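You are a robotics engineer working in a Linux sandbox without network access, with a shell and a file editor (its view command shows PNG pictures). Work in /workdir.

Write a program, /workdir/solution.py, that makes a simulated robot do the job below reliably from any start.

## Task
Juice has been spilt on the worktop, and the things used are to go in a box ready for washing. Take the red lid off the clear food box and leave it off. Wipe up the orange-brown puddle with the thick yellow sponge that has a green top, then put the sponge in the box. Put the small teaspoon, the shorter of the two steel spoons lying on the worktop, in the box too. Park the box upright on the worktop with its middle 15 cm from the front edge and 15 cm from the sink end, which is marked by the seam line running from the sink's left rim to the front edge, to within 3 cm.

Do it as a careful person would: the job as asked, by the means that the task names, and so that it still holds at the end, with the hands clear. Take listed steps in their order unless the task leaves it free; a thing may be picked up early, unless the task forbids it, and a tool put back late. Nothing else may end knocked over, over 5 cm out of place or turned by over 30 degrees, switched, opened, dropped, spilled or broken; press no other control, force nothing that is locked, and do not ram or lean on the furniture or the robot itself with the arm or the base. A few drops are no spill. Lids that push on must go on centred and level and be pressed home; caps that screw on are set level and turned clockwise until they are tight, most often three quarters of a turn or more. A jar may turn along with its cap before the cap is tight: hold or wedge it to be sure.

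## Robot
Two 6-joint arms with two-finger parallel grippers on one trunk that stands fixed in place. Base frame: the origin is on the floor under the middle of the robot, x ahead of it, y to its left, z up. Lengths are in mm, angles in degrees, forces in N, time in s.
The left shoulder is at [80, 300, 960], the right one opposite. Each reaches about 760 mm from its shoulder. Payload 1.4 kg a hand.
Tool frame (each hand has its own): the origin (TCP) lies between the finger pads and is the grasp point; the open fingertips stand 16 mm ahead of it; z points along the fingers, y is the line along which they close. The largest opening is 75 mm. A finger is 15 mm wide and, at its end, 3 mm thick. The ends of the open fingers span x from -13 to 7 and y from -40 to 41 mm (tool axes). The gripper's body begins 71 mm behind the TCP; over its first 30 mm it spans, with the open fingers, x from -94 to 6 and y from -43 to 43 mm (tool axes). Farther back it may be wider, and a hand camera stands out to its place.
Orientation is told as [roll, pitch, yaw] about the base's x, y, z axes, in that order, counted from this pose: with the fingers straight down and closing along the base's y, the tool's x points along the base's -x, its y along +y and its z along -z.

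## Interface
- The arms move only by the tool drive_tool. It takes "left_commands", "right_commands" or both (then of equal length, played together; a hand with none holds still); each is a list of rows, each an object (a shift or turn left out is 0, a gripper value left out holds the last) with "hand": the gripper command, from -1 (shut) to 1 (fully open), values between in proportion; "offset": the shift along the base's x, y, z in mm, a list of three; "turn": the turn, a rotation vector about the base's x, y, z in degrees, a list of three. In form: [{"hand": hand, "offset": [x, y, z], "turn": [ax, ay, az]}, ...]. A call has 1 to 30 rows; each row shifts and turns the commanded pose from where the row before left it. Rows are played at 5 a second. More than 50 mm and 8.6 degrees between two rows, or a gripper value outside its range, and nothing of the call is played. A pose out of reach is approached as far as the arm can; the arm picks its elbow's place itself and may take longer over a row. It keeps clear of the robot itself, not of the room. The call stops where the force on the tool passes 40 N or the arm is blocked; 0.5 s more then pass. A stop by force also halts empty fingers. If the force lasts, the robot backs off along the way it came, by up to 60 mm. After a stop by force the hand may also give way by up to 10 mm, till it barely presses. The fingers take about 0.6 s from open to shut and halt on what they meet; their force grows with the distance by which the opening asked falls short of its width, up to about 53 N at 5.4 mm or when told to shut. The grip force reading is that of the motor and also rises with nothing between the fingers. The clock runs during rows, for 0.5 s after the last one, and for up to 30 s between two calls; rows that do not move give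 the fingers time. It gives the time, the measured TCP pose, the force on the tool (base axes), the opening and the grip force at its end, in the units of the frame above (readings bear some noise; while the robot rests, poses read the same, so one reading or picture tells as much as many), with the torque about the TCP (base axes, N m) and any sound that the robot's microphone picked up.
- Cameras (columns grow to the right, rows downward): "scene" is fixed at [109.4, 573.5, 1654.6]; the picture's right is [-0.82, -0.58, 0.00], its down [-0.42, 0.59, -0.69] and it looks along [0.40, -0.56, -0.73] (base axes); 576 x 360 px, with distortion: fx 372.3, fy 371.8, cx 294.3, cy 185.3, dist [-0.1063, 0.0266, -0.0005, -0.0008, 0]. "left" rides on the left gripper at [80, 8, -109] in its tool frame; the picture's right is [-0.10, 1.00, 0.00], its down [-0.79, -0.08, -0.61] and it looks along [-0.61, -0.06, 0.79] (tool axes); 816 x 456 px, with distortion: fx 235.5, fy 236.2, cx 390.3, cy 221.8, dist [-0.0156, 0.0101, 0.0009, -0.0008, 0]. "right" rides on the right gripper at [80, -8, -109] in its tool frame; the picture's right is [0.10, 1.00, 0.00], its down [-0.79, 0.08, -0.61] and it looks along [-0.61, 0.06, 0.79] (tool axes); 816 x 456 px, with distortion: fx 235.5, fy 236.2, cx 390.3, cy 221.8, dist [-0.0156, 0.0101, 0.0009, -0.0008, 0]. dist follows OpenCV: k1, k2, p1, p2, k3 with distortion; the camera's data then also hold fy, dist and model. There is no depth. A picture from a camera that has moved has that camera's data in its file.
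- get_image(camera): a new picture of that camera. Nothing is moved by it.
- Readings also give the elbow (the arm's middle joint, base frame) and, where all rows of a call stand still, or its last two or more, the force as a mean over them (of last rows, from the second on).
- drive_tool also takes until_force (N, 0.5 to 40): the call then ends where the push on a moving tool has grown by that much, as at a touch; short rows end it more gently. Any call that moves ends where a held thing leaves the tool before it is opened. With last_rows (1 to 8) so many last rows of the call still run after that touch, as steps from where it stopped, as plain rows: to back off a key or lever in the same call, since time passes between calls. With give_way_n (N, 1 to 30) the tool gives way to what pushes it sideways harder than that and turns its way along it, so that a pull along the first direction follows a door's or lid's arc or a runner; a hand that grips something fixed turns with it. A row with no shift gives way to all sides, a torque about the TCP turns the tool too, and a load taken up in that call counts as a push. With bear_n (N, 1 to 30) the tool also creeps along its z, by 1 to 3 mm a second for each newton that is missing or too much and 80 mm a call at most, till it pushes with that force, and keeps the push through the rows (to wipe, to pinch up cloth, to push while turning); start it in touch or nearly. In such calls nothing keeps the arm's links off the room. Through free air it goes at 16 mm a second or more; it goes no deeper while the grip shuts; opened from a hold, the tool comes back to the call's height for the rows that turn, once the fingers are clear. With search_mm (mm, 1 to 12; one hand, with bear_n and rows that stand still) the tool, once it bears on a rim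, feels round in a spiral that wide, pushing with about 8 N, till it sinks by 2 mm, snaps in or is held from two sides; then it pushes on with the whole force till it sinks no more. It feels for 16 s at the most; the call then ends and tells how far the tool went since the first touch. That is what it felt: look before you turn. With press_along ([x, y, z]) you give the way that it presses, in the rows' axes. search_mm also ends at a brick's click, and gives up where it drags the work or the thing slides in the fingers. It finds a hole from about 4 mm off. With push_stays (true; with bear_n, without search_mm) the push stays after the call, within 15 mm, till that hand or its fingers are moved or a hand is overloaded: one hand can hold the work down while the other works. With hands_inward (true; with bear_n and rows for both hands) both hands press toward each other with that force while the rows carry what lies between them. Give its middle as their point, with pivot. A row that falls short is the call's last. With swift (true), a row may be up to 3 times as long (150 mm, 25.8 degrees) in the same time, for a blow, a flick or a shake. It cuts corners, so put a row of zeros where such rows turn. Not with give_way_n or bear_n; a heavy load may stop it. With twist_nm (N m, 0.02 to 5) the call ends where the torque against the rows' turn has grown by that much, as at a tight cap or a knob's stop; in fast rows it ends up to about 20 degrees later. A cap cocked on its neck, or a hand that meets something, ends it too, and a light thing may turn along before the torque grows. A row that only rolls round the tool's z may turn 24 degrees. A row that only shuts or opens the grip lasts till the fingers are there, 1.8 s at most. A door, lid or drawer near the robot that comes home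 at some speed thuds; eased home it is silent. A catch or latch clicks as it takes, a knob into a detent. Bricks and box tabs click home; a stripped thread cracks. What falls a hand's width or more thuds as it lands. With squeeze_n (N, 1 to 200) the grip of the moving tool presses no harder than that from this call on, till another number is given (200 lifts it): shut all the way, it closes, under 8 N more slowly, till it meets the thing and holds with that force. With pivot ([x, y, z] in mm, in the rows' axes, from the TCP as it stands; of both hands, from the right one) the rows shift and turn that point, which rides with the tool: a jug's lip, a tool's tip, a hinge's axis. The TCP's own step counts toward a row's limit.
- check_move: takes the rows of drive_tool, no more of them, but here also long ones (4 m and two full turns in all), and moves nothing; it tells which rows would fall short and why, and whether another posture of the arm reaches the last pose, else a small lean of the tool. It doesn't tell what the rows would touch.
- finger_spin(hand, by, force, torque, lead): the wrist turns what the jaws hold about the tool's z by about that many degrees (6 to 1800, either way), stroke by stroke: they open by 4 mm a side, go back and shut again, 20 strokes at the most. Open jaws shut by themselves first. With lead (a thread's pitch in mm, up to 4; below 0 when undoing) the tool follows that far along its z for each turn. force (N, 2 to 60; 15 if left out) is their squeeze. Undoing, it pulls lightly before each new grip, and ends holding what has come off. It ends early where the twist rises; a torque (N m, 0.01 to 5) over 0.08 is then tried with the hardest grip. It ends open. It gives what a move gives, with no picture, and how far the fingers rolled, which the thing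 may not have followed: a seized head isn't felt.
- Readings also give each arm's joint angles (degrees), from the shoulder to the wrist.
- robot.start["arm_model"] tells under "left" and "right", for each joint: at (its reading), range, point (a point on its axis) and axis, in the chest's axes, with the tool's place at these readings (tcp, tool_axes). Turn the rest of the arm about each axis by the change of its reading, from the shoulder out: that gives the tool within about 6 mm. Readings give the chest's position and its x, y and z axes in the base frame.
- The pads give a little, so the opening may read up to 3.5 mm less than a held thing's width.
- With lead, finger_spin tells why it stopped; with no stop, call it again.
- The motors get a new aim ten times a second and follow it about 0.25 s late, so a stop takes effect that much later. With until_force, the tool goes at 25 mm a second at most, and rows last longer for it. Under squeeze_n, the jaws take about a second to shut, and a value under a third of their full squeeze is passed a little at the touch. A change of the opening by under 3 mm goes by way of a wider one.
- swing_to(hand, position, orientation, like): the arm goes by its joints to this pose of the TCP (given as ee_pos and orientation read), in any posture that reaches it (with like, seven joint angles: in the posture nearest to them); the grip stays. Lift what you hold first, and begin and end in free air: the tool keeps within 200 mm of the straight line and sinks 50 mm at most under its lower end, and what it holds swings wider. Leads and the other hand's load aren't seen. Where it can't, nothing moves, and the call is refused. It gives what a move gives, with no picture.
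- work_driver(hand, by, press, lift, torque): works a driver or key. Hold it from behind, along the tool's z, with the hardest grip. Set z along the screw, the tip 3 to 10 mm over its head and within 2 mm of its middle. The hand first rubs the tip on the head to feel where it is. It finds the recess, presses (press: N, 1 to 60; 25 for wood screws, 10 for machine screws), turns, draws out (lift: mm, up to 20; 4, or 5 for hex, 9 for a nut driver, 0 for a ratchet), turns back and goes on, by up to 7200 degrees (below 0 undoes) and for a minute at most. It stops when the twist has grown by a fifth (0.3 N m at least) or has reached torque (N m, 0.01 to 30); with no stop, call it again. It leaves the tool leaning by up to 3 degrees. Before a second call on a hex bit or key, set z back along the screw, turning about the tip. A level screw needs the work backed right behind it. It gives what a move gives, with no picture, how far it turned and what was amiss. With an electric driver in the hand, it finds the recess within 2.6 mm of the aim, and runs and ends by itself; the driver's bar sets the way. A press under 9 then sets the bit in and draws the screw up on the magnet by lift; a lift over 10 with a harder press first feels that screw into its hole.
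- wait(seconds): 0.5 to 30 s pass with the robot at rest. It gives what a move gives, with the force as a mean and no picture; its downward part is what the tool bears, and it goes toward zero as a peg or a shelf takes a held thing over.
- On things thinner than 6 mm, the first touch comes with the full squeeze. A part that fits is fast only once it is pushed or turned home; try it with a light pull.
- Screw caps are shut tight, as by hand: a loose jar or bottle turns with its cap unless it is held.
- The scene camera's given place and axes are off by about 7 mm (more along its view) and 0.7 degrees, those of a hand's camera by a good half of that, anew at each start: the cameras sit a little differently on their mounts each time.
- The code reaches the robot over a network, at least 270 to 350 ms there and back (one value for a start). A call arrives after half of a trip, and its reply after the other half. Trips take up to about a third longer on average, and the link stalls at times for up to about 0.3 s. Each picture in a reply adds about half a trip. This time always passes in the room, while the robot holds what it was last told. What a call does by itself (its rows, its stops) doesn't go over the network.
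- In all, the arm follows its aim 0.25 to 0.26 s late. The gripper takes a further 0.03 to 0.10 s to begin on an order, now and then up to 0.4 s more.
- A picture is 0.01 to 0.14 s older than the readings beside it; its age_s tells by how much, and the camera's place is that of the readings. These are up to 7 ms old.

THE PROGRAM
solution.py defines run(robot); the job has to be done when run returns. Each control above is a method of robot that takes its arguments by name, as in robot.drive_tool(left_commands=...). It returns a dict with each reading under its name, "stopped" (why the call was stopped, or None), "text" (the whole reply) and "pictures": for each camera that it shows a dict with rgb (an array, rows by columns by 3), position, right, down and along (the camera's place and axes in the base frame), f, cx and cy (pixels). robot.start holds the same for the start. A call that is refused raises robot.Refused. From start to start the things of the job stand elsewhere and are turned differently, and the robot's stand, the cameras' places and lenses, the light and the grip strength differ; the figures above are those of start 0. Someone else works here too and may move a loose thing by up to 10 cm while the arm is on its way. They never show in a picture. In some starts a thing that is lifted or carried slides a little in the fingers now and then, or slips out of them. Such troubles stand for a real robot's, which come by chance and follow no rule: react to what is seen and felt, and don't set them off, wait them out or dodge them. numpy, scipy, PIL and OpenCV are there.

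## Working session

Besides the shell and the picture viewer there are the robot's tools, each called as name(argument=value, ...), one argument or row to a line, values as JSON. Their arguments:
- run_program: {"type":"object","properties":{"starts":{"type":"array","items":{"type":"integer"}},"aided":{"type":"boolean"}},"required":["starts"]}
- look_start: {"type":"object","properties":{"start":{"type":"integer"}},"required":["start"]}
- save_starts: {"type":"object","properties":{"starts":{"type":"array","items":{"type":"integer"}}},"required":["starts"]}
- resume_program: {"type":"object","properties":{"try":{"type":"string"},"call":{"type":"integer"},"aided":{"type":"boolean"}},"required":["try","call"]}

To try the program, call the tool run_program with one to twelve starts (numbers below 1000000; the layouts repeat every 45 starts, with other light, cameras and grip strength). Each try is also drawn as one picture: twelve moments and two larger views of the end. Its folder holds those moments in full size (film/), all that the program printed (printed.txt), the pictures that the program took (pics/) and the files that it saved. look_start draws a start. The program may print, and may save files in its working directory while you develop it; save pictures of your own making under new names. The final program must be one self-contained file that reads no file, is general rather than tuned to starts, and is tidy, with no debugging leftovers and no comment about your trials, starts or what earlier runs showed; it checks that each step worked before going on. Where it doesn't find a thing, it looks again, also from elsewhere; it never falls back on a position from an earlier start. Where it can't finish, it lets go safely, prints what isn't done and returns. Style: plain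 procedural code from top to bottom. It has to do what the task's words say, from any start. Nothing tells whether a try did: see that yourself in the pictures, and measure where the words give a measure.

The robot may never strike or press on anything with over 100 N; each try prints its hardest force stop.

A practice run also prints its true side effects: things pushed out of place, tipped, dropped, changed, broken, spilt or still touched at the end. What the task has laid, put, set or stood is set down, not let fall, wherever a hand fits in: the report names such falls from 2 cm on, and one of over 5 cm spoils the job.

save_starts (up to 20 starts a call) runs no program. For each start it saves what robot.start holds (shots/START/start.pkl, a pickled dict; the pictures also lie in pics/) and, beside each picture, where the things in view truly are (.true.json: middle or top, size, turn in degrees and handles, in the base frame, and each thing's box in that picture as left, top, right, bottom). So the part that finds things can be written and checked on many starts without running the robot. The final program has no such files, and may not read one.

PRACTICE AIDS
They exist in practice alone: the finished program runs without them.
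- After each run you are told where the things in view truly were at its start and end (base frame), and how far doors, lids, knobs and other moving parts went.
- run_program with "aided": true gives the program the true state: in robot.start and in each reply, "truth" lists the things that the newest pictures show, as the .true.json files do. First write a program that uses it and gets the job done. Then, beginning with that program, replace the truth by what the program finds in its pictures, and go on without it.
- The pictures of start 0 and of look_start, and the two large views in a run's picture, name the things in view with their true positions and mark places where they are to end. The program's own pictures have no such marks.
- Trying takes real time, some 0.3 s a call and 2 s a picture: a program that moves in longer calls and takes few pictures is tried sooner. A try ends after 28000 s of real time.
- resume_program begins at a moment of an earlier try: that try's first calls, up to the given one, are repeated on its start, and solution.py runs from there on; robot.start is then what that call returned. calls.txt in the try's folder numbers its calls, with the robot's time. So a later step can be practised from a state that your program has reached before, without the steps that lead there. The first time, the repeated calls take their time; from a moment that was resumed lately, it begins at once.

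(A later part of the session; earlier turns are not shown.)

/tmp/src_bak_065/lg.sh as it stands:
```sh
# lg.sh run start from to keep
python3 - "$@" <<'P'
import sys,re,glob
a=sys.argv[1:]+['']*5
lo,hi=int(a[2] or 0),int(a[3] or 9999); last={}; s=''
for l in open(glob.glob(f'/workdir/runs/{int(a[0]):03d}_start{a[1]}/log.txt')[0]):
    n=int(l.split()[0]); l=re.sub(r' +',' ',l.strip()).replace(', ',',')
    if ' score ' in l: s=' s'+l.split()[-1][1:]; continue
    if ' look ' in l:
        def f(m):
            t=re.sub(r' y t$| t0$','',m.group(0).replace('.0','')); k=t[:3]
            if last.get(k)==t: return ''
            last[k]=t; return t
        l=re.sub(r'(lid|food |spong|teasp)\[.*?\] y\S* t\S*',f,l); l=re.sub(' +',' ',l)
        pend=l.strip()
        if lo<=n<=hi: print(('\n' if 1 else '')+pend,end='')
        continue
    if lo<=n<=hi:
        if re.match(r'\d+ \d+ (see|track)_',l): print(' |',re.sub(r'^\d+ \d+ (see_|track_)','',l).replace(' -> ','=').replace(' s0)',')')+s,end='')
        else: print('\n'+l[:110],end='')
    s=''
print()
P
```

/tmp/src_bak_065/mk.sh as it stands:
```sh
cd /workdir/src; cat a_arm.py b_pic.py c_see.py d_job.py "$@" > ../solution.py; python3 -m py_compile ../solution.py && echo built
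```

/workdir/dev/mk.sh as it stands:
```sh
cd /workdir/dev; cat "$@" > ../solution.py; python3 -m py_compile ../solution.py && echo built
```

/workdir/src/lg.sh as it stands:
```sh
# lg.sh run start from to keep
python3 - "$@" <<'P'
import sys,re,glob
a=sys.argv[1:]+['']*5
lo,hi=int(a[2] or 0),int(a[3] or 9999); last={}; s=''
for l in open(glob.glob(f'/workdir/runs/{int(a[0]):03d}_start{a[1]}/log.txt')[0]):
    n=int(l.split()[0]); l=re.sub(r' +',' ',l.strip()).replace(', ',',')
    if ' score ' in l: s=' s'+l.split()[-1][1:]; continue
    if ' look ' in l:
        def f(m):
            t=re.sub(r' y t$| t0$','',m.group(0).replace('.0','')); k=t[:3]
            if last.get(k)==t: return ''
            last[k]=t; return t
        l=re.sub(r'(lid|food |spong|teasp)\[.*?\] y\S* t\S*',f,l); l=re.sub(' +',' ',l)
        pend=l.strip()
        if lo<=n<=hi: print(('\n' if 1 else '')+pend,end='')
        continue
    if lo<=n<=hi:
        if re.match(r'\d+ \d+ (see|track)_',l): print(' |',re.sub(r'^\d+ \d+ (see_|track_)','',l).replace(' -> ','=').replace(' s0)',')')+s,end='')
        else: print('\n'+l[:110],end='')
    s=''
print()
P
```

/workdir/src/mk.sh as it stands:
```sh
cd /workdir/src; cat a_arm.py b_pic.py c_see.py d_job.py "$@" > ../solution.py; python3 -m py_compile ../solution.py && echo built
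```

```bash
cd /workdir/src; cat c_see.py; cat z_dbg.py; cat /tmp/exp.py
```

```text
# ---------------------------------------------------------------- finding things

LID = np.vstack([ring(171, 98, 30, -9.5), ring(171, 98, 30, 4), ring(166, 93, 27, 8.5), ring(172, 44, 1, -18), ring(172, 44, 1, 3)])
SPONGE = np.vstack([ring(90, 60, 6, -15.5), ring(90, 60, 6, 15.5)])
BOX = np.vstack([ring(162, 90, 30, 30), ring(138, 70, 18, -30)])


def within_reach(p):
    return min(apart(p, BASE[side]) for side in BASE) < 850


def see_marks(cam):
    """Where the seam by the sink meets the worktop's front edge."""
    xs, ys = np.arange(200.0, 600), np.arange(-560.0, 260)
    grey = np.ma.masked_invalid(sample(cam, np.log(cam["grey"] + 10), overhead(xs, ys)))
    rise = (grey[4:] - grey[:-4])[:, ys > -250]
    steps = np.ma.median(rise, axis=1).filled(0) * (rise.count(1) > 200)
    first = steps.argmax()
    if steps[first] < 0.12:
        return None
    edge = first + 2 + max(i for i in range(25) if steps[first + i:][:1].sum() >= 0.3 * steps[first] and steps[first + i] == steps[first + i:][:3].max())
    strip = grey[edge + 8:edge + 85]
    dip = np.ma.minimum(strip[:, :-8], strip[:, 8:]) - strip[:, 4:-4]
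    depth = np.ma.median(dip, axis=0).filled(0) * (dip.count(0) > 35)
    seam = depth.argmax() + 4
    sink = sample(cam, glitter(cam), overhead(xs[edge] + np.arange(90.0, 135), ys[seam] + np.arange(-70.0, 0)))
    if depth.max() < 0.015 or np.nan_to_num(sink).max(0).mean() < 0.6:
        return None
    return np.array([xs[edge] - 6, ys[seam], TOP])


def see_juice(cam, centre, reach, least):
    """The points of each patch of juice round a place, largest first."""
    grid = around(centre, reach, 1.5)
    red, yellow, bright = (sample(cam, cam[name], grid) for name in ("red", "yellow", "bright"))
    juice = (yellow > 0.19) & (red > 0.4 * yellow) & (red < 1.1 * yellow) & (bright > 135) & (grid[..., 0] > STATE["corner"][0] + 10)
    return [grid[patch] for patch in patches(juice, least / 2.25)]


def see_puddle(cam):
    """The middle of the puddle and its points, if it lies wholly in view."""
    for points in see_juice(cam, STATE["corner"] + [200, 300, 0], 290, 1500)[:1]:
        grid = around(points.mean(0), 0.55 * np.ptp(points, axis=0).max(), 3)
        if np.isnan(sample(cam, cam["grey"], grid)).mean() < 0.03:
            return points.mean(0), points
    return None


def lid_patches(cam):
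    return patches((cam["red"] > 0.22) & (cam["yellow"] < 0.42 * cam["red"]) & (cam["bright"] > 60) & ~cam["hidden"], 50)


def track_lid(cam, place, give=(60, 60, 20, 0.7, 0.7, 30)):
    return best_of([fit_shape(cam, lid_patches(cam), LID, place, give)], 0.6)


def track_loose_lid(cam, place):
    return track_lid(cam, place, (60, 60, 20, 6, 6, 30))


def track_lid_edge(cam, place):
    """Seen square from the side, the lid hardly shows how it is turned."""
    return track_lid(cam, place, (60, 60, 20, 3, 3, 2))


def track_tipped_lid(cam, place):
    """From beneath the box, only a strip of the lid shows."""
    return best_of([fit_shape(cam, lid_patches(cam), LID, place, (20, 20, 15, 2, 2, 4), 0.08)], 0.6)


def see_lid(cam):
    """The red lid: on the box, on the worktop, or leaning."""
    parts, fits = lid_patches(cam), []
    for patch in parts[:2]:
        for z, lean, sway, count in ((59, 0, 2, 4), (13, 0, 2, 4), (42, 28, 15, 8)):
            seed = on_plane(cam, middle_pixel(patch), TOP + z)
            if within_reach(seed) and not best_of(fits, 0.85):
                places = [(seed, turn(UP, 45 * k) @ turn([0, 1, 0], lean)) for k in range(count)]
                fits += [fit_shape(cam, parts, LID, place, (60, 60, 8, sway, sway, 30)) for place in places]
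    place = best_of(fits, 0.7)
    if not in_view(cam, LID, place):
        return None
    return place if place[1][0, 0] > 0 else (place[0], place[1] * [-1, -1, 1])


def sponge_colours(cam):
    green = (cam["red"] < -0.13) & (cam["yellow"] > -0.13) & ~cam["hidden"]
    return green, (cam["yellow"] > 0.36) & (cam["red"] < 0.36 * cam["yellow"]) & ~green & ~cam["hidden"]


def fit_sponge(cam, parts, place, give):
    """Fit the sponge's outline, and score how well its green and yellow layers match; z points to the green one."""
    score, (centre, axes) = fit_shape(cam, parts, SPONGE, place, give)
    green, yellow = sponge_colours(cam)
    fits = []
    for axes in (axes, axes * [1, -1, -1]):
        top, foam = (silhouette(cam, np.clip(SPONGE, [-45, -30, low], [45, 30, high]) @ axes.T + centre) & ~cam["hidden"]
                     for low, high in ((7, 16), (-16, 7)))
        top, foam = (top, foam & ~top) if (cam["t"] - centre) @ axes[:, 2] > 7 else (top & ~foam, foam)
        match = min((top & green).sum() / (top.sum() + 1), (foam & yellow).sum() / (foam.sum() + 1))
        fits.append((score * match ** 0.5, (centre, axes)))
    return max(fits, key=lambda fit: fit[0])


def sponge_patches(cam):
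    """Green and yellow patches, without the thin streaks that they cast on the sink's rim."""
    green, yellow = sponge_colours(cam)
    parts = patches(morph(green | yellow, cv2.MORPH_CLOSE, 5), 40)
    return patches(union([morph(patch, cv2.MORPH_OPEN, 1 + 2 * int(patch.sum() ** 0.5 / 15)) for patch in parts], green), 40)


def track_sponge(cam, place):
    """In deep shadow the foam doesn't look yellow, so the green layer is also fitted alone."""
    give = (40, 40, 10, 3, 3, 30)
    top = fit_shape(cam, patches(sponge_colours(cam)[0], 40), np.maximum(SPONGE, [-45, -30, 7]), place, give)
    place = best_of([fit_sponge(cam, sponge_patches(cam), place, give), top], 0.5)
    return place and upright(place)


def see_sponge(cam):
    """The yellow and green sponge: lying flat, or else on a side, on an end or leaning."""
    (green, yellow), parts, fits = sponge_colours(cam), sponge_patches(cam), []
    for patch in [patch for patch in parts if min(green[patch].mean(), yellow[patch].mean()) > 0.04][:3]:
        for z, lie, lean in ((16, np.eye(3), 0.7), (30, turn([1, 0, 0], 90), 0.7), (45, turn([0, 1, 0], 90), 0.7), (40, turn([0, 1, 0], 60), 30)):
            seed = on_plane(cam, middle_pixel(patch), TOP + z)
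            if within_reach(seed) and not best_of(fits, 0.85):
                fits += [fit_sponge(cam, parts, (seed, turn(UP, yaw) @ lie), (40, 40, 8, lean, lean, 30)) for yaw in range(0, 180 if lean < 1 else 360, 45)]
    place = best_of(fits, 0.6)
    return place if in_view(cam, SPONGE, place) else None


def sits_level(cam):
    """Whether the sponge in the camera's hand has its green layer squarely over the yellow one."""
    green, yellow = sponge_colours(cam)
    for foam in patches(yellow, 1500)[:1]:
        for top in patches(green & morph(foam, cv2.MORPH_DILATE, 61), 300)[:1]:
            across, along = middle_pixel(top) - middle_pixel(foam)
            return abs(across) < 0.45 * along
    return False


def fit_box(cam, place, reach, swing):
    """The clear box shows as an outline inside which the worktop looks less yellow."""
    points, normals = (np.vstack(parts) for parts in zip(rim(162, 90, 30, 27), rim(138, 70, 18, -28)))
    field = np.where(coloured(cam), np.nan, cam["yellow"])

    def score(poses, slack):
        outside, inside = (sample(cam, field, placed(points + way * slack * normals, poses)) for way in (2.2, -2.2))
        return np.nan_to_num(np.tanh((outside - inside) / 0.04)).mean(1) - ((poses[:, 2] - place[0][2]) / 70) ** 2

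    return sweep(cam, score, place, (reach, reach, 16, swing), (8, 8, 8, 6))


def track_box(cam, place):
    return best_of([fit_box(cam, place, 24, 12)], 0.16)


def see_box(cam):
    centre, axes = STATE["box"]
    return best_of([fit_box(cam, (np.r_[centre[:2], TOP + 33], axes), 120, 48)], 0.2)


def see_load(cam, box):
    """The square millimetres of the sponge's top that show in the box, and those that the teaspoon covers."""
    green = sample(cam, sponge_colours(cam)[0], overhead(np.arange(-70.0, 71), np.arange(-34.0, 35), 6) @ box[1].T + box[0]) > 0.5
    top = np.zeros(green.shape, np.uint8)
    if green.any():
        cv2.fillConvexPoly(top, cv2.convexHull(np.argwhere(green)[:, ::-1].astype(np.int32)), 1)
    return green.sum(), (morph(top, cv2.MORPH_ERODE, 7) & ~green).sum()


def spoon_outline():
    """Points round the teaspoon, whose x axis points to its bowl, counted from the worktop under its middle."""
    x, angle = np.linspace(-68, 22, 16), np.radians(np.linspace(-165, 165, 20))
    side = np.c_[x, np.interp(x, [-40, 22], [4.6, 2.3]), np.interp(x, [-55, -30, 0, 15, 25], [2.5, 5.5, 11, 12, 11])]
    bowl = np.c_[47 + 23 * np.cos(angle), 14.5 * np.sin(angle), np.full(20, 10)]
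    return np.vstack([side * [1, -1, 1], bowl, side[::-1], [[-70, y, 2.5] for y in (3, 0, -3)]])


def fit_spoon(cam, place):
    """Lay the teaspoon's outline along the picture's sharp edges; soft ones are shadows."""
    slope, scale = slopes(cam), cam["K"][0, 0] / np.linalg.norm(cam["t"] - place[0])
    grain = slope ** 2 / (np.abs(slope) ** 2 + 10) * ~morph(cam["hidden"], cv2.MORPH_DILATE, 5)

    def score(poses, slack):
        points = placed(spoon_outline(), poses)
        way = np.gradient((project(cam, points) @ [1, 1j]).reshape(len(poses), -1), axis=1) ** 2
        real, imag = (sample(cam, cv2.GaussianBlur(part, (0, 0), 0.5 * slack * scale), points) for part in (grain.real, grain.imag))
        edges = np.nan_to_num(-(real * way.real + imag * way.imag) / (np.abs(way) + 1e-9), nan=0.15)
        return edges.mean(1) - ((poses[:, 2] - TOP) / 70) ** 2

    return sweep(cam, score, place, (27, 27, 12, 12), (3, 3, 6, 3))


def track_spoon(cam, place):
    return best_of([fit_spoon(cam, place)], 0.22)


def spoon_at(cam, detail, bowl):
    """How much like a spoon with its bowl here the picture looks; with that spoon's place and its length."""
    axis = np.c_[np.arange(-200.0, 80, 2), np.zeros(140), np.interp(np.arange(-200, 80, 2), [-100, -40], [2.5, 10])]
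    handle, halo = axis[48:80:3], np.array([42 * heading(angle) for angle in range(-140, 141, 20)])
    poses = np.array([[bowl[0] + x, bowl[1] + y, TOP, yaw] for yaw in range(0, 360, 2) for x in (-3, 3) for y in (-3, 3)])
    parts = (handle[:5], handle[5:], handle + [0, 20, 0], handle - [0, 20, 0], halo)
    end, neck, left, right, halo = (np.nan_to_num(sample(cam, detail, placed(part, poses)), nan=0.4).mean(1) for part in parts)
    scores = np.minimum(end, neck) - (left + right + halo) / 2
    best = poses[[scores.argmax()]]
    lines = np.vstack([placed(axis + [0, y, 0], best) for y in (-3, 0, 3)])
    plain = np.flatnonzero(np.nan_to_num(sample(cam, detail, lines), nan=1).max(0) < 0.45)
    tail, tip = lines[1, [max(plain[plain < 52], default=0), min(plain[plain > 100], default=-1)]]
    length = apart(tail, tip) * (1 - 6 / max(apart(*project(cam, [tail, tip])), 7))
    sides = np.vstack([placed(handle + [0, y, 0], best) for y in (-20, 20)])
    step = np.ptp(np.nan_to_num(sample(cam, np.log(cam["grey"] + 30) + cam["red"], sides), nan=5.2).mean(1))
    return scores.max() - 1.5 * step, (np.r_[(tail + tip)[:2] / 2, TOP], turn(UP, best[0, 3])), length


def see_spoon(cam):
    """Try each glittering spot of the worktop as the bowl of a spoon that has the teaspoon's length."""
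    grid = overhead(STATE["corner"][0] + np.arange(10, 520, 2), STATE["corner"][1] + np.arange(80, 770, 2), TOP + 8)
    centre, axes = track_box(cam, STATE["box"]) or STATE["box"]
    detail = np.tanh(np.maximum(cv2.GaussianBlur(np.abs(slopes(cam)), (0, 0), 1.0) - 1.2, 0) / 1.5)
    detail *= ~morph(silhouette(cam, BOX @ axes.T + centre), cv2.MORPH_DILATE, 7)
    spots = cv2.GaussianBlur(np.nan_to_num(sample(cam, detail, grid)), (0, 0), 5)
    steep = cam["t"][2] - TOP > 0.4 * np.linalg.norm(grid - cam["t"], axis=2)
    bowls = grid[(spots == cv2.dilate(spots, np.ones((15, 15)))) & (spots > 0.65) & steep]
    spoons = [spoon_at(cam, detail, bowl) for bowl in bowls]
    place = best_of([(score, place) for score, place, length in spoons if 125 < length < 170], 0.55)
    return track_spoon(cam, place) if in_view(cam, spoon_outline(), place) else None


def see_room_for_lid(cam):
    """The clearest place for the lid and the hand that lays it, well to the left of the work."""
    corner, step = STATE["corner"], 5.0
    grid = overhead(corner[0] + np.arange(-100, 400, step), corner[1] + np.arange(400, 1150, step))
    taken = ~(sample(cam, np.maximum(glitter(cam), coloured(cam)), grid) < 0.6) & (grid[..., 0] > corner[0] + 12)
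    room = step * cv2.distanceTransform((~morph(taken, cv2.MORPH_OPEN, 2)).astype(np.uint8), cv2.DIST_L2, 3)
    needed = np.vstack([rim(171, 98, 30, 0)[0], rim(110, 40, 10, 0)[0], [[-70, -65, 0]]])
    poses = np.array([[corner[0] + x, corner[1] + y, TOP + 13, 0] for x in range(115, 220, 10) for y in range(700, 1000, 5)])
    cells = ((placed(needed, poses) - grid[0, 0])[..., :2] / step).T
    scores = np.minimum(map_coordinates(room, cells, order=1).min(0), 22) - 0.01 * (poses[:, 1] - corner[1] - 700)
    places = [(p[:3], turn(UP, p[3])) for p in poses]
    return best_of([fit for fit in zip(scores, places) if reachable("left", *holding(fit[1], LID_LAY, (-40, -25, 0)))], 12)


def find(name, side, see, spot, width=75):
    """Look for a thing at a spot, then from elsewhere and all round it, also by the other cameras."""
    views = [((0, 0), 210, 0), ((0, 0), 260, -25), ((0, 0), 260, 25), ((-110, 0), 210, 0), ((90, 0), 210, 0),
             ((0, 120), 210, 0), ((0, -120), 210, 0), ((-100, 120), 240, 0), ((-100, -120), 240, 0)]
    hint = None
    for number, (shift, height, swing) in enumerate(views):
        cam = peer(side, spot[:2] + shift, height, swing, width)
        found = see(cam)
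        if found is None and hint and name == "teaspoon":
            found = best_of([fit_spoon(cam, hint)], 0.35)
        if found is not None:
            return found
        if number in (1, 4) and name in ("lid", "sponge", "teaspoon"):
            hint = next(filter(None, (see(look(other)) for other in ("scene", *BASE) if other != side)), hint)
            spot = hint[0] if hint else spot
    raise RuntimeError("the " + name + " was not found")


import pickle, os, copy, time
np.set_printoptions(precision=1, suppress=True, linewidth=220)
_N = [0, 0]
def _fmt(v):
    if isinstance(v, dict): return 'cam' if 'K' in v else str(list(v))
    if callable(v): return v.__name__
    if isinstance(v, tuple) and len(v) == 2 and getattr(v[1], 'shape', 0) == (3, 3):
        return '(%s y%.0f s%.0f)' % (np.round(v[0]).astype(int).tolist(), yaw_of(v[1]), slant(v[1]))
    if isinstance(v, np.ndarray): return str(np.round(v, 0).astype(int).tolist()) if v.size <= 4 else 'arr%s' % (v.shape,)
    if isinstance(v, (tuple, list)): return '[' + ','.join(_fmt(x) for x in v[:4]) + ']'
    if isinstance(v, float): return '%.2f' % v
    return str(v)
def _log(text):
    with open('log.txt', 'a') as f: f.write('%3d %5.0f %s%s\n' % (_N[0], STATE['reply']['time'] if 'reply' in STATE else 0, '  ' * _N[1], text))
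def _wrap(name, enter):
    f = globals()[name]
    def g(*a, **k):
        if enter:
            _log('> %s(%s)' % (name, ', '.join(_fmt(x) for x in a))); _N[1] += 1
            pickle.dump(({k: v for k, v in STATE.items() if k not in ('robot', 'reply')}, [x for x in a if not callable(x)]), open('st_%03d_%s.pkl' % (_N[0], name), 'wb'))
        try: r = f(*a, **k)
        finally: _N[1] -= enter
        if name == 'fit_box' and k == {} and a[2] not in (8,) and not STATE.get('dbgfit'): return r
        if name == 'fit_box': STATE['dbgfit'] = a[2] == 8
        if not enter or r is not None: _log('%s -> %s' % (name, _fmt(r)))
        return r
    g.__name__ = name; globals()[name] = g
for _n in 'take_lid_off draw_lid_aside pinch_lid pop_lid slide_shut_box peel_lid shift_lid lay_lid_aside put_box slide_box park_box take_sponge topple_sponge drag wipe wipe_puddle load_sponge take_spoon load_spoon let_go'.split():
    if _n in globals(): _wrap(_n, 1)
for _n in 'see_marks see_puddle see_juice see_lid track_lid track_tipped_lid see_sponge track_sponge see_box track_box fit_box see_spoon track_spoon see_room_for_lid see_load spoon_hold sits_level'.split():
    if _n in globals(): _wrap(_n, 0)
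_best_of, _play, _look, _grip, _camera = best_of, play, look, grip, camera
def best_of(fits, least):
    fits = list(fits)
    if fits and least not in (0.9, 0.85, 0): _log('      score %.2f' % max(f[0] for f in fits))
    return _best_of(fits, least)
def play(rows, **options):
    aim = {s: STATE['aim'][s].copy() for s in rows}; ok = _play(rows, **options)
    with open('joints.txt', 'a') as f:
        for s in rows: f.write('%d %s rows %d aim %s q %s read %s p %s F %s\n' % (_N[0], s, len(rows[s]), aim[s], joints(s), np.array(STATE['reply'][s + '_joint angles']), _fmt(pose(s)[0]), _fmt(np.array(STATE['reply'][s + '_force']))))
    for l in STATE['reply']['text'].split('\n'):
        if l.startswith(('heard', 'stopped')): _log('!! %s %s' % (list(rows), l[:170]))
    return ok
def grip(side, width, squeeze=200):
    r = _grip(side, width, squeeze); _log('grip %s %s -> %.1f f%.1f at %s' % (side, width, r, STATE['reply'][side + '_gripper_force'], _fmt(pose(side)[0]))); return r
def look(name):
    n0 = _N[0]; cam = _look(name); cam['n'] = _N[0] - n0
    if cam['n'] > 1: _log('swinging %d' % cam['n'])
    T = {t['name']: t for t in _LAST[0].get('truth', [])}
    pickle.dump(dict(pic=_PICS[0], R=cam['R'], t=cam['t'], name=name, truth=T, corner=STATE.get('corner'), box=STATE.get('box')), open('cam_%03d.pkl' % _N[0], 'wb'))
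    _log('look %s %s  %s' % (name, _fmt(pose(name)[0]) if name != 'scene' else '', ' '.join('%s%s y%s t%s' % (n[:5], [int(x) for x in T[n]['centre']], T[n].get('yaw', ''), T[n].get('tilt', '')) for n in ('lid', 'food box', 'sponge', 'teaspoon') if n in T)))
    return cam
_LAST = [None]; _PICS = [0]
class _Counted:
    def __init__(self, robot): self.r = robot; self.start = robot.start; self.Refused = robot.Refused
    def __getattr__(self, name):
        def call(**k):
            _N[0] += 1; _PICS[0] += name == 'get_image'; _LAST[0] = getattr(self.r, name)(**k); return _LAST[0]
        return call
_run = run
def run(robot):
    _run(_Counted(robot))
def restore(robot, path):
    state, args = pickle.load(open(path, 'rb')); STATE.update(state); STATE.update(robot=_Counted(robot), reply=robot.start); _N[0] = int(os.path.basename(path).split('_')[1]); return args

_steer = steer
def steer(paths, step, width=None):
    r = _steer(paths, step, width)
    if len(paths) == 2 and not STATE.get('dbgsq'):
        keep = dict(STATE['twist']); look('left'); look('right'); STATE['twist'].update(keep); STATE['dbgsq'] = 1; _log('SQUEEZED')
    return r

def run(robot):
    puddle = restore(robot, '/workdir/runs/067_start94/st_006_take_lid_off.pkl')[0]
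    restore(robot, '/workdir/runs/067_start94/st_080_pinch_lid.pkl'); _N[0] = 93
    STATE['aim'] = {s: joints(s) for s in BASE}; STATE['dbgsq'] = 1
    take_lid_off(puddle)
    put_box("left", loading_place(puddle[1][:, 1].max() + 110), 20)
    rest("left")
    load_sponge(wipe_puddle(puddle))
    rest("right")
    load_spoon()
    park_box()
    let_go()
```

```bash
cd /workdir/src; ls ../runs/070_start94 | head -30; ls ../runs/070_start94/film; sh lg.sh 070 94 | head -70
```

```text
calls.txt
cam_096.pkl
cam_099.pkl
cam_101.pkl
cam_102.pkl
cam_104.pkl
cam_106.pkl
cam_109.pkl
cam_116.pkl
cam_118.pkl
cam_120.pkl
cam_127.pkl
cam_129.pkl
cam_131.pkl
cam_138.pkl
cam_140.pkl
cam_142.pkl
cam_149.pkl
cam_151.pkl
cam_154.pkl
cam_161.pkl
cam_163.pkl
cam_166.pkl
cam_173.pkl
cam_175.pkl
cam_178.pkl
cam_185.pkl
cam_187.pkl
cam_190.pkl
cam_197.pkl
00_154s.png
01_171s.png
02_173s.png
03_193s.png
04_205s.png
05_229s.png
06_242s.png
07_270s.png
08_285s.png
09_319s.png
10_337s.png
11_368s.png

93 156 > take_lid_off([[496,-47,900],arr(2593,3)])
96 163 look left [399,521,1043] lid[453,196,944] y-65 t25 food [498,95,930] y-34 spong[632,-53,916] teasp[545,252,907] y81 | room_for_lid=([452,598,913] y0) s8.86
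99 168 look left [482,132,1057] | lid=None s.00
101 171 look left [438,225,1113] | lid=None s.00
102 171 look scene | lid=([443,186,942] y-65 s24) s.00
104 177 look left [350,171,1093] | lid=([456,195,946] y-66 s25) s.00
104 177 > draw_lid_aside(([456,195,946] y-66 s25),[432,285,900])
104 177 > drag(left,([456,195,946] y-66 s25),track_loose_lid,[-15,2,0],60,[-24,90,-34],30.00)
106 182 look left [399,220,1018] | lid=([457,198,947] y-65 s25) s.00
109 186 look left [443,213,972] | lid=([457,196,946] y-64 s25) s.00
116 200 look left [421,284,1032] lid[443,222,940] y-75 t22 food [500,95,930] y-36 | lid=([444,220,941] y-75 s22) s.00
116 200 > draw_lid_aside(([444,220,941] y-75 s22),[432,285,900])
116 200 > drag(left,([444,220,941] y-75 s22),track_loose_lid,[-15,1,0],60,[-12,65,-30],30.00)
118 205 look left [390,242,1019] | lid=([447,224,943] y-75 s23) s.00
120 207 look left [433,240,970] | lid=([446,224,943] y-74 s22) s.98
127 221 look left [423,286,1031] lid[450,223,940] y-79 t22 | lid=([451,222,941] y-79 s22) s.00
127 221 > draw_lid_aside(([451,222,941] y-79 s22),[432,285,900])
127 221 > drag(left,([451,222,941] y-79 s22),track_loose_lid,[-15,-1,0],60,[-19,63,-30],30.00)
129 226 look left [396,241,1020] | lid=([454,226,943] y-79 s23) s.99
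131 229 look left [439,240,969] | lid=([454,226,942] y-78 s23) s.98
138 242 look left [422,286,1032] lid[458,222,940] y-83 t23 food [500,94,930] y-36 | lid=([459,220,941] y-83 s23) s.00
138 242 > draw_lid_aside(([459,220,941] y-83 s23),[432,285,900])
138 242 > drag(left,([459,220,941] y-83 s23),track_loose_lid,[-15,-4,0],60,[-27,65,-31],30.00)
140 248 look left [403,240,1020] | lid=([462,224,943] y-82 s23) s.99
142 250 look left [445,238,969] | lid=([461,225,943] y-83 s23) s.99
149 263 look left [420,284,1030] lid[462,216,941] y-89 t23 food [501,94,930] y-37 | lid=([463,214,942] y-89 s23) s.00
149 263 > draw_lid_aside(([463,214,942] y-89 s23),[432,285,900])
149 263 > drag(left,([463,214,942] y-89 s23),track_loose_lid,[-14,-5,0],60,[-31,71,-31],30.00)
151 268 look left [407,237,1019] | lid=([467,218,943] y-88 s23) s.96
154 272 look left [452,232,972] | lid=([466,217,944] y-89 s23) s.97
161 285 look left [424,287,1032] lid[465,210,942] y-88 t23 | lid=([466,209,943] y-88 s23) s.00
161 285 > draw_lid_aside(([466,209,943] y-88 s23),[432,285,900])
161 285 > drag(left,([466,209,943] y-88 s23),track_loose_lid,[-14,-5,0],60,[-34,76,-32],30.00)
163 290 look left [411,231,1018] | lid=([469,211,944] y-87 s23) s.96
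166 294 look left [454,225,969] | lid=([469,213,944] y-88 s24) s.99
173 308 look left [421,284,1034] lid[466,235,943] y-82 t25 food [501,93,930] y-37 | lid=([467,234,944] y-82 s25) s.00
173 308 > draw_lid_aside(([467,234,944] y-82 s25),[432,285,900])
173 308 > drag(left,([467,234,944] y-82 s25),track_loose_lid,[-14,-6,0],60,[-35,51,-34],30.00)
175 313 look left [408,249,1022] | lid=([470,238,945] y-81 s25) s.97
178 317 look left [451,251,969] | lid=([469,238,945] y-82 s25) s.98
185 330 look left [422,287,1032] lid[466,239,943] y-81 t25 food [500,94,930] y-38 | lid=([467,238,943] y-82 s25) s.99
185 330 > draw_lid_aside(([467,238,943] y-82 s25),[432,285,900])
185 330 > drag(left,([467,238,943] y-82 s25),track_loose_lid,[-13,-6,0],60,[-35,47,-34],30.00)
187 335 look left [409,256,1020] | lid=([471,241,945] y-81 s25) s.97
190 338 look left [452,251,971] | lid=([470,240,946] y-81 s25) s.97
197 352 look left [423,286,1033] lid[468,240,943] y-83 t25 food [499,94,930] y-39 | lid=([470,240,944] y-83 s25) s.99
197 352 > draw_lid_aside(([470,240,944] y-83 s25),[432,285,900])
197 352 > drag(left,([470,240,944] y-83 s25),track_loose_lid,[-13,-7,0],60,[-38,45,-34],30.00)
199 357 look left [411,258,1019] | lid=([473,242,945] y-82 s25) s.97
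202 360 look left [455,253,974] | lid=([472,243,945] y-82 s25) s.97
```

```bash
cd /workdir/src; python3 sh.py 070 94 104,109,116,197 2 1.0
```

```text
4
```

View /workdir/v/a.png

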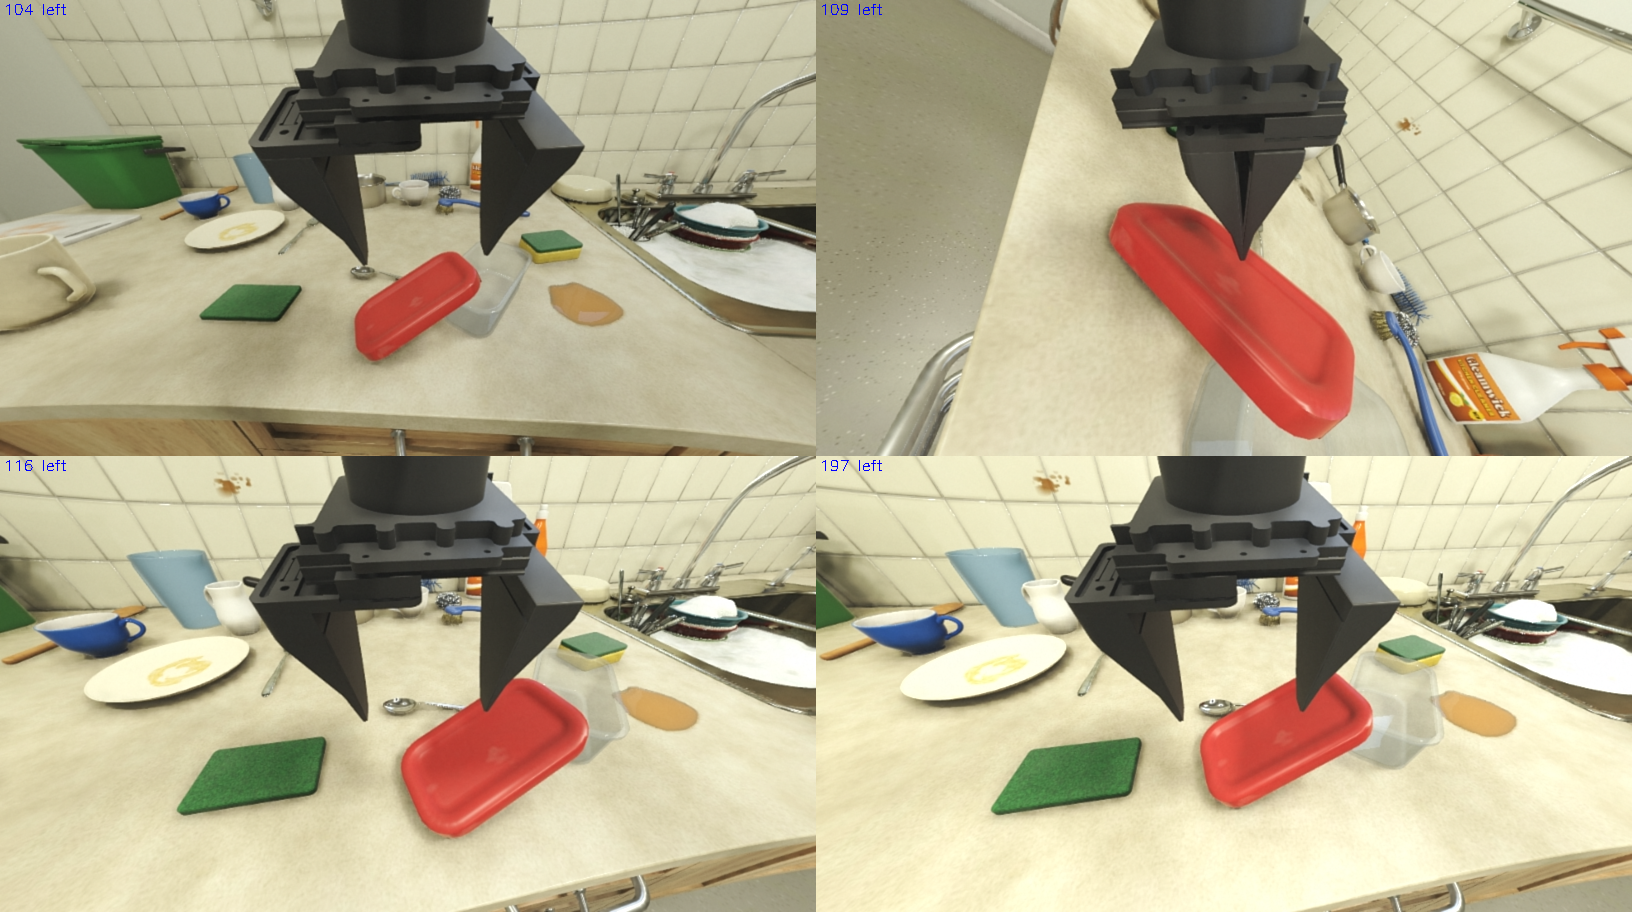

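```bash
cd /workdir/src; sh mk.sh z_dbg.py
```

```text
built
```

run_program(
  starts=[91],
  aided=true,
)

```text
start 91: the program ran to its end; ended at 447 s after 234 calls; force stops 0; side effects: food box tipped; scourer was pushed out of place; sponge was laid on the spill, not wiped over it; picture: runs/071_start91/film.png
truly, at the start (base frame, mm): food box middle [570.0, 50.0, 930.0], turned 0.0 degrees; sponge middle [671.0, -121.0, 916.0]; teaspoon middle [650.0, 316.0, 907.0], turned 122.0 degrees; worktop top [710.0, 520.0, 900.0], turned -90.0 degrees; scouring pad middle [480.0, 400.0, 905.0]; top kitchen drawer middle [572.0, 85.0, 777.0], slid to 0.0 (shut 0.0, open 475.0); lid middle [570.0, 50.0, 959.0], turned 0.0 degrees; second kitchen drawer middle [572.0, 85.0, 634.0], slid to 0.0 (shut 0.0, open 475.0)
truly, at the end (base frame, mm): sponge middle [671.0, -121.0, 916.0]; teaspoon middle [650.0, 316.0, 907.0], turned 122.0 degrees; worktop top [710.0, 520.0, 900.0], turned -90.0 degrees; lid middle [524.0, 566.0, 949.0], turned -23.0 degrees; scouring pad middle [513.0, 286.0, 905.0]; mug middle [476.0, 703.0, 954.0], turned -60.0 degrees; plain spoon middle [706.0, 442.0, 905.0], turned -2.0 degrees; side plate middle [711.0, 600.0, 910.0], turned -60.0 degrees
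truly, parts that move: top kitchen drawer slides from 0 (shut) to 475 (open) mm: 0 at the start, 0 to 0 on the way, 0 at the end; second kitchen drawer slides from 0 (shut) to 475 (open) mm: 0 at the start, 0 to 0 on the way, 0 at the end
Stopped: the lid was not found
Not done: take the lid off; wipe up the puddle; put the sponge in the box; put the teaspoon in the box; park the box
```

```bash
cd /workdir/src; sh lg.sh 071 91 | head -90
```

```text
4 5 look right [390,-233,1029] lid[570,50,959] y0 food [570,50,930] y0 spong[671,-121,916] teasp[650,316,907] y122 | marks=[338,-271,900]
6 7 look right [460,-120,1044] | juice=[arr(2693,3)] | puddle=[[500,-91,900],arr(2693,3)]
6 7 > take_lid_off([[500,-91,900],arr(2693,3)])
8 10 look left [420,486,1035] | room_for_lid=([473,539,913] y0) s8.96
11 16 look left [448,108,1066] | lid=([572,54,956] y-0) s.00
11 16 > slide_shut_box(([572,54,956] y-0 s0),([492,57,959] y-32 s0))
11 16 > pinch_lid(([572,54,956] y-0 s0),([-28,51,0] y-127 s84))
13 20 look left [511,175,1017]
16 23 look left [532,141,962]
18 25 look left [542,117,952]
21 30 grip left 0 -> 16.0 f53.9 at [552,96,956]
21 30 pinch_lid -> ([579,44,953] y-2 s0)
23 34 grip left 50 -> 49.8 f0.0 at [499,115,956]
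24 35 slide_shut_box -> ([492,57,953] y-32 s0)
24 35 > pop_lid(([492,57,953] y-32 s0))
24 35 > pinch_lid(([492,57,953] y-32 s0),([-28,-51,0] y127 s84))
29 45 look left [374,-14,1016] lid[488,55,959] y-27 food [488,55,930] y-27
31 47 look left [415,3,966]
34 50 look left [433,15,955]
36 53 grip left 0 -> 16.2 f53.4 at [452,24,959]
36 53 pinch_lid -> ([498,58,956] y-27 s0)
37 57 > peel_lid(([498,58,956] y-27 s0))
39 60 look right [468,1,1054] lid[513,94,949] y-31 t76 food [498,69,942] y-31 t76 | tipped_lid=([513,104,953] y-29 s76) s.98
42 63 look right [482,49,1029] food [498,69,943] y-31 t76 | tipped_lid=([512,107,953] y-31 s76) s.90
45 66 look right [482,56,1004] lid[513,94,949] y-32 t76 food [498,69,943] y-32 t76 | tipped_lid=([512,107,956] y-31 s76) s.93
48 72 !! ['left'] heard: pop
54 86 grip left 50 -> 49.6 f0.0 at [451,30,969]
55 88 pop_lid -> ([498,58,956] y-27 s0)
55 88 > shift_lid(([498,58,956] y-27 s0))
60 96 look left [549,160,1014] lid[491,57,961] y-33 food [491,57,930] y-33 | lid=([498,53,958] y-33) s.00
62 99 look left [545,127,967] | lid=([496,52,960] y-33) s.97
66 104 look right [434,-43,1017] | lid=([496,65,976] y-33 s3) s.00
68 106 look right [447,-8,987] | lid=([492,66,973] y-33 s3) s.00
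72 111 look left [532,106,967] lid[491,57,961] y-32 food [491,57,930] y-32
73 111 look right [459,14,987]
73 111 SQUEEZED
78 122 shift_lid -> ([446,96,976] y-33 s0)
79 125 > lay_lid_aside(([446,96,976] y-33 s0),([473,539,913] y0 s0))
79 125 > pinch_lid(([446,96,976] y-33 s0),([-40,-49,2] y127 s80),8,track_loose_lid)
83 133 look left [317,38,1037] lid[490,57,961] y-32 food [490,56,930] y-32 | lid=([499,63,961] y-31) s.00
86 137 look left [400,20,970] | lid=([502,61,957] y-32 s1) s.97
89 140 look left [422,29,957] | lid=([503,61,956] y-32) s.94
92 146 grip left 0 -> 18.1 f12.1 at [445,42,958]
92 146 pinch_lid -> ([503,61,956] y-32 s0)
94 150 grip left 0 -> 15.5 f54.3 at [445,42,998]
95 150 look left [445,42,998] lid[498,63,988] y-38 t12 food [491,61,957] y-38 t13
95 150 fit_box -> [0.15,([488,70,976] y-34 s0)]
95 150 fit_box -> [0.22,([501,73,921] y-35 s0)]
99 160 grip left 0 -> 17.6 f5.8 at [436,493,971]
100 161 grip left 26 -> 25.8 f0.0 at [433,492,962]
101 165 lay_lid_aside -> True
105 171 look left [433,510,1032] lid[444,489,954] y-24 t71 food [455,515,944] y-24 t70 | lid=([448,485,949] y-24 s69) s.95
105 171 > draw_lid_aside(([448,485,949] y-24 s69),[433,242,900])
105 171 > drag(left,([448,485,949] y-24 s69),track_loose_lid,[5,-9,0],60,[-15,-243,-75],23.68)
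107 176 look left [402,460,1024] | lid=([453,485,950] y-22 s70) s.98
110 180 look left [448,476,976] lid[445,490,954] y-23 t70 food [456,516,944] y-23 t70 | lid=([452,487,948] y-23 s70) s.99
117 199 look left [421,241,1031] lid[446,499,951] y-27 t74 food [459,527,943] y-26 t75 | lid=None s.87
119 202 look left [395,267,1061] | lid=None s.91
120 202 look scene | lid=None s.68
121 202 look right [401,-373,1089] | lid=None s.45
123 210 look left [308,207,1107] | lid=([446,497,955] y-26 s42) s.92
123 210 > draw_lid_aside(([446,497,955] y-26 s42),[433,242,900])
123 210 > drag(left,([446,497,955] y-26 s42),track_loose_lid,[6,-12,0],60,[-13,-255,-54],26.02)
125 216 look left [398,464,1029] | lid=([458,504,944] y-27 s44) s.65
128 219 look left [450,488,970] lid[451,505,949] y-26 t76 | lid=([465,505,945] y-26 s46) s.65
136 239 look left [422,245,1027] lid[456,514,949] y-28 t76 | lid=None s.88
138 242 look left [356,295,1094] food [470,540,942] y-28 t77 | lid=None s.80
139 242 look scene | lid=None s.49
140 242 look right [400,-373,1090] | lid=None s.47
142 250 look left [344,217,1096] | lid=([457,512,953] y-24 s43) s.93
142 250 > draw_lid_aside(([457,512,953] y-24 s43),[433,242,900])
142 250 > drag(left,([457,512,953] y-24 s43),track_loose_lid,[5,-12,0],60,[-24,-270,-55],23.59)
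144 256 look left [410,479,1026] | lid=([469,518,941] y-27 s44) s.70
147 259 look left [459,505,965] lid[462,521,949] y-27 t76 | lid=([478,520,947] y-26 s45) s.71
155 279 look left [421,242,1028] lid[466,529,949] y-32 t75 | lid=None s.93
157 283 look left [325,312,1109] food [481,556,942] y-31 t77 | lid=None s.80
158 283 look scene | lid=None s.54
159 283 look right [402,-374,1090] | lid=None s.48
161 291 look left [346,218,1091] | lid=([465,527,953] y-28 s43) s.95
161 291 > draw_lid_aside(([465,527,953] y-28 s43),[433,242,900])
161 291 > drag(left,([465,527,953] y-28 s43),track_loose_lid,[5,-12,0],60,[-32,-285,-55],27.91)
163 296 look left [419,493,1025] | lid=([479,534,941] y-32 s45) s.75
166 300 look left [470,518,965] lid[471,535,949] y-29 t76 food [486,561,942] y-29 t76 | lid=([486,535,946] y-28 s47) s.71
174 321 look left [421,244,1028] lid[475,538,949] y-26 t78 food [489,565,942] y-26 t77 | lid=None s.91
176 324 look left [327,313,1107] | lid=None s.81
177 324 look scene | lid=None s.53
178 324 look right [402,-372,1087] | lid=None s.48
180 332 look left [344,215,1095] | lid=([475,535,953] y-25 s44) s.95
180 332 > draw_lid_aside(([475,535,953] y-25 s44),[433,242,900])
```

View /workdir/runs/071_start91/film.png

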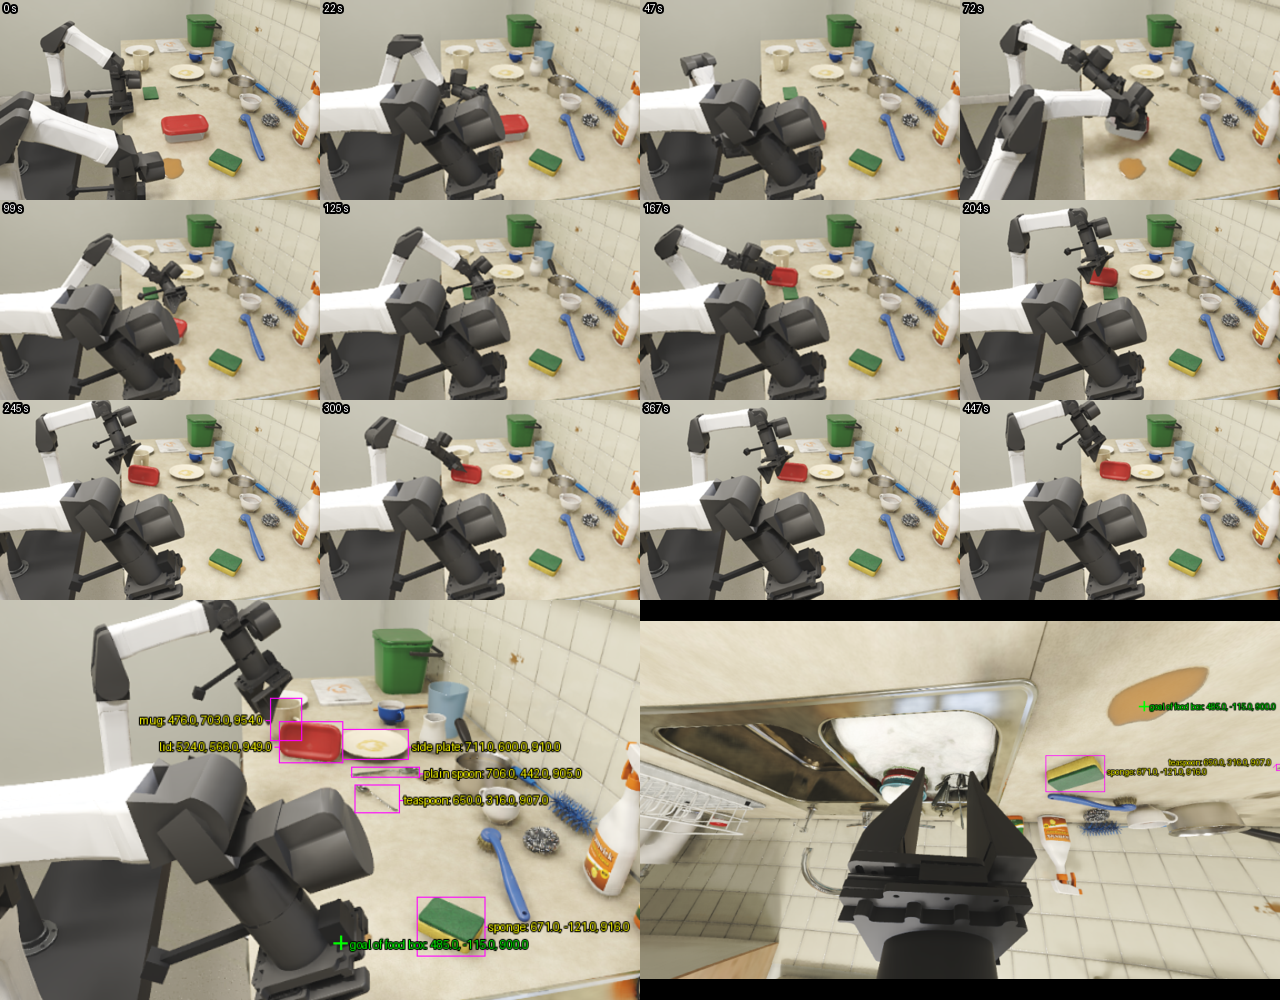

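```bash
cd /workdir/src; python3 sh.py 071 91 72,73,62,68 2 1.0; grep -E "^(6[0-9]|7[0-8]) " ../runs/071_start91/joints.txt | cut -c1-200
```

```text
4
61 left rows 3 aim [ -1.   42.5  83.9   6.7 -67.5 -51. ] q [ -0.7  41.7  84.4   7.5 -67.2 -50.7] read [ 0.8 41.7  0.  84.4  7.5 22.8 50.8] p [545, 127, 967] F [-10, -2, -1]
63 left rows 2 aim [ -3.   39.2  90.1   0.8 -65.5 -54.6] q [ -2.8  40.4  89.6   1.4 -66.  -53.8] read [ 2.9 40.4  0.  89.6  1.3 24.  53.9] p [533, 110, 958] F [7, 1, -2]
64 left rows 1 aim [ -2.9  39.2  90.1   0.8 -65.5 -54.6] q [ -2.8  39.8  89.7   1.1 -65.7 -53.9] read [ 2.8 39.7  0.  89.6  1.2 24.3 54. ] p [534, 110, 963] F [4, 0, -2]
65 right rows 10 aim [ 29.2   6.3 103.9  20.   21.6 -23. ] q [ 29.3   5.6 103.4  20.9  20.2 -22.6] read [ 29.3   5.6   0.  103.4  20.9  69.9 -22.6] p [434, -43, 1017] F [3, 1, 2]
67 right rows 3 aim [ 32.9  14.7  98.8  17.7  17.5 -20.7] q [ 32.7  13.6 100.2  17.   18.2 -21.2] read [ 32.8  13.6   0.  100.2  17.   71.9 -21.2] p [447, -8, 987] F [-5, -3, -2]
69 right rows 2 aim [ 33.6  19.1  93.8  19.7  19.  -18.6] q [ 33.5  18.6  93.5  19.4  18.6 -18.7] read [ 33.4  18.6   0.   93.5  19.5  71.4 -18.7] p [458, 10, 985] F [-5, -4, -2]
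70 right rows 1 aim [ 33.6  17.9  94.8  19.1  19.  -19.3] q [ 33.5  18.5  93.7  19.1  18.6 -19.1] read [ 33.5  18.6   0.   93.7  19.1  71.3 -19.1] p [458, 11, 986] F [4, 2, 1]
71 left rows 4 aim [ -5.4  38.3  91.7   0.7 -67.5 -55.8] q [ -3.2  38.7  91.2  -1.2 -65.5 -55.8] read [ 3.3 38.7  0.  91.2 -1.3 24.5 55.9] p [532, 106, 967] F [7, 4, 0]
71 right rows 4 aim [ 34.6  20.3  91.1  15.9  19.  -18.5] q [ 33.9  19.2  92.4  19.9  17.9 -18.2] read [ 33.9  19.2   0.   92.2  20.   72.1 -18.2] p [459, 14, 987] F [-5, -7, 1]
74 left rows 19 aim [ -1.1  30.  104.1   3.9 -70.8 -48.8] q [ -1.1  29.  104.2   2.8 -70.4 -49.7] read [  1.2  29.    0.  104.2   2.7  19.6  49.7] p [472, 124, 976] F [1, -1, 2]
74 right rows 19 aim [ 41.7  15.9  96.4  13.9  13.1 -13.4] q [ 41.7  15.5  96.1  14.1  13.3 -13.4] read [ 41.7  15.4   0.   96.1  14.1  76.7 -13.3] p [421, 60, 1006] F [0, 0, 1]
75 left rows 3 aim [  0.4  30.1 102.6   3.2 -67.7 -48.6] q [  0.5  29.1 103.3   2.6 -68.4 -49.3] read [ -0.4  29.2   0.  103.2   2.7  21.6  49.2] p [485, 136, 976] F [-2, 0, 0]
75 right rows 3 aim [ 41.   14.6  97.2  19.2  12.5 -14. ] q [ 41.5  14.9  96.8  17.9  12.5 -13.5] read [ 41.5  14.9   0.   96.8  17.9  77.4 -13.6] p [413, 47, 995] F [2, 2, 1]
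76 left rows 2 aim [  3.9  33.3  94.4  14.2 -70.9 -42.1] q [  3.9  32.1  95.1  13.  -70.4 -42.9] read [-3.8 32.1  0.  95.1 12.9 19.6 43.1] p [502, 162, 984] F [-6, -3, 0]
77 right rows 2 aim [ 40.    8.  103.8  18.8  14.  -14.8] q [ 40.7   8.5 103.6  18.5  13.3 -14.3] read [ 40.7   8.5   0.  103.6  18.5  76.8 -14.3] p [392, 22, 997] F [4, 4, 2]
78 right rows 4 aim [ 38.6  -0.9 101.1  29.9  15.1 -15.9] q [ 38.6  -0.3 101.6  29.5  14.7 -15.3] read [ 38.6  -0.3   0.  101.6  29.5  75.3 -15.2] p [371, -12, 1047] F [0, 1, -2]
```

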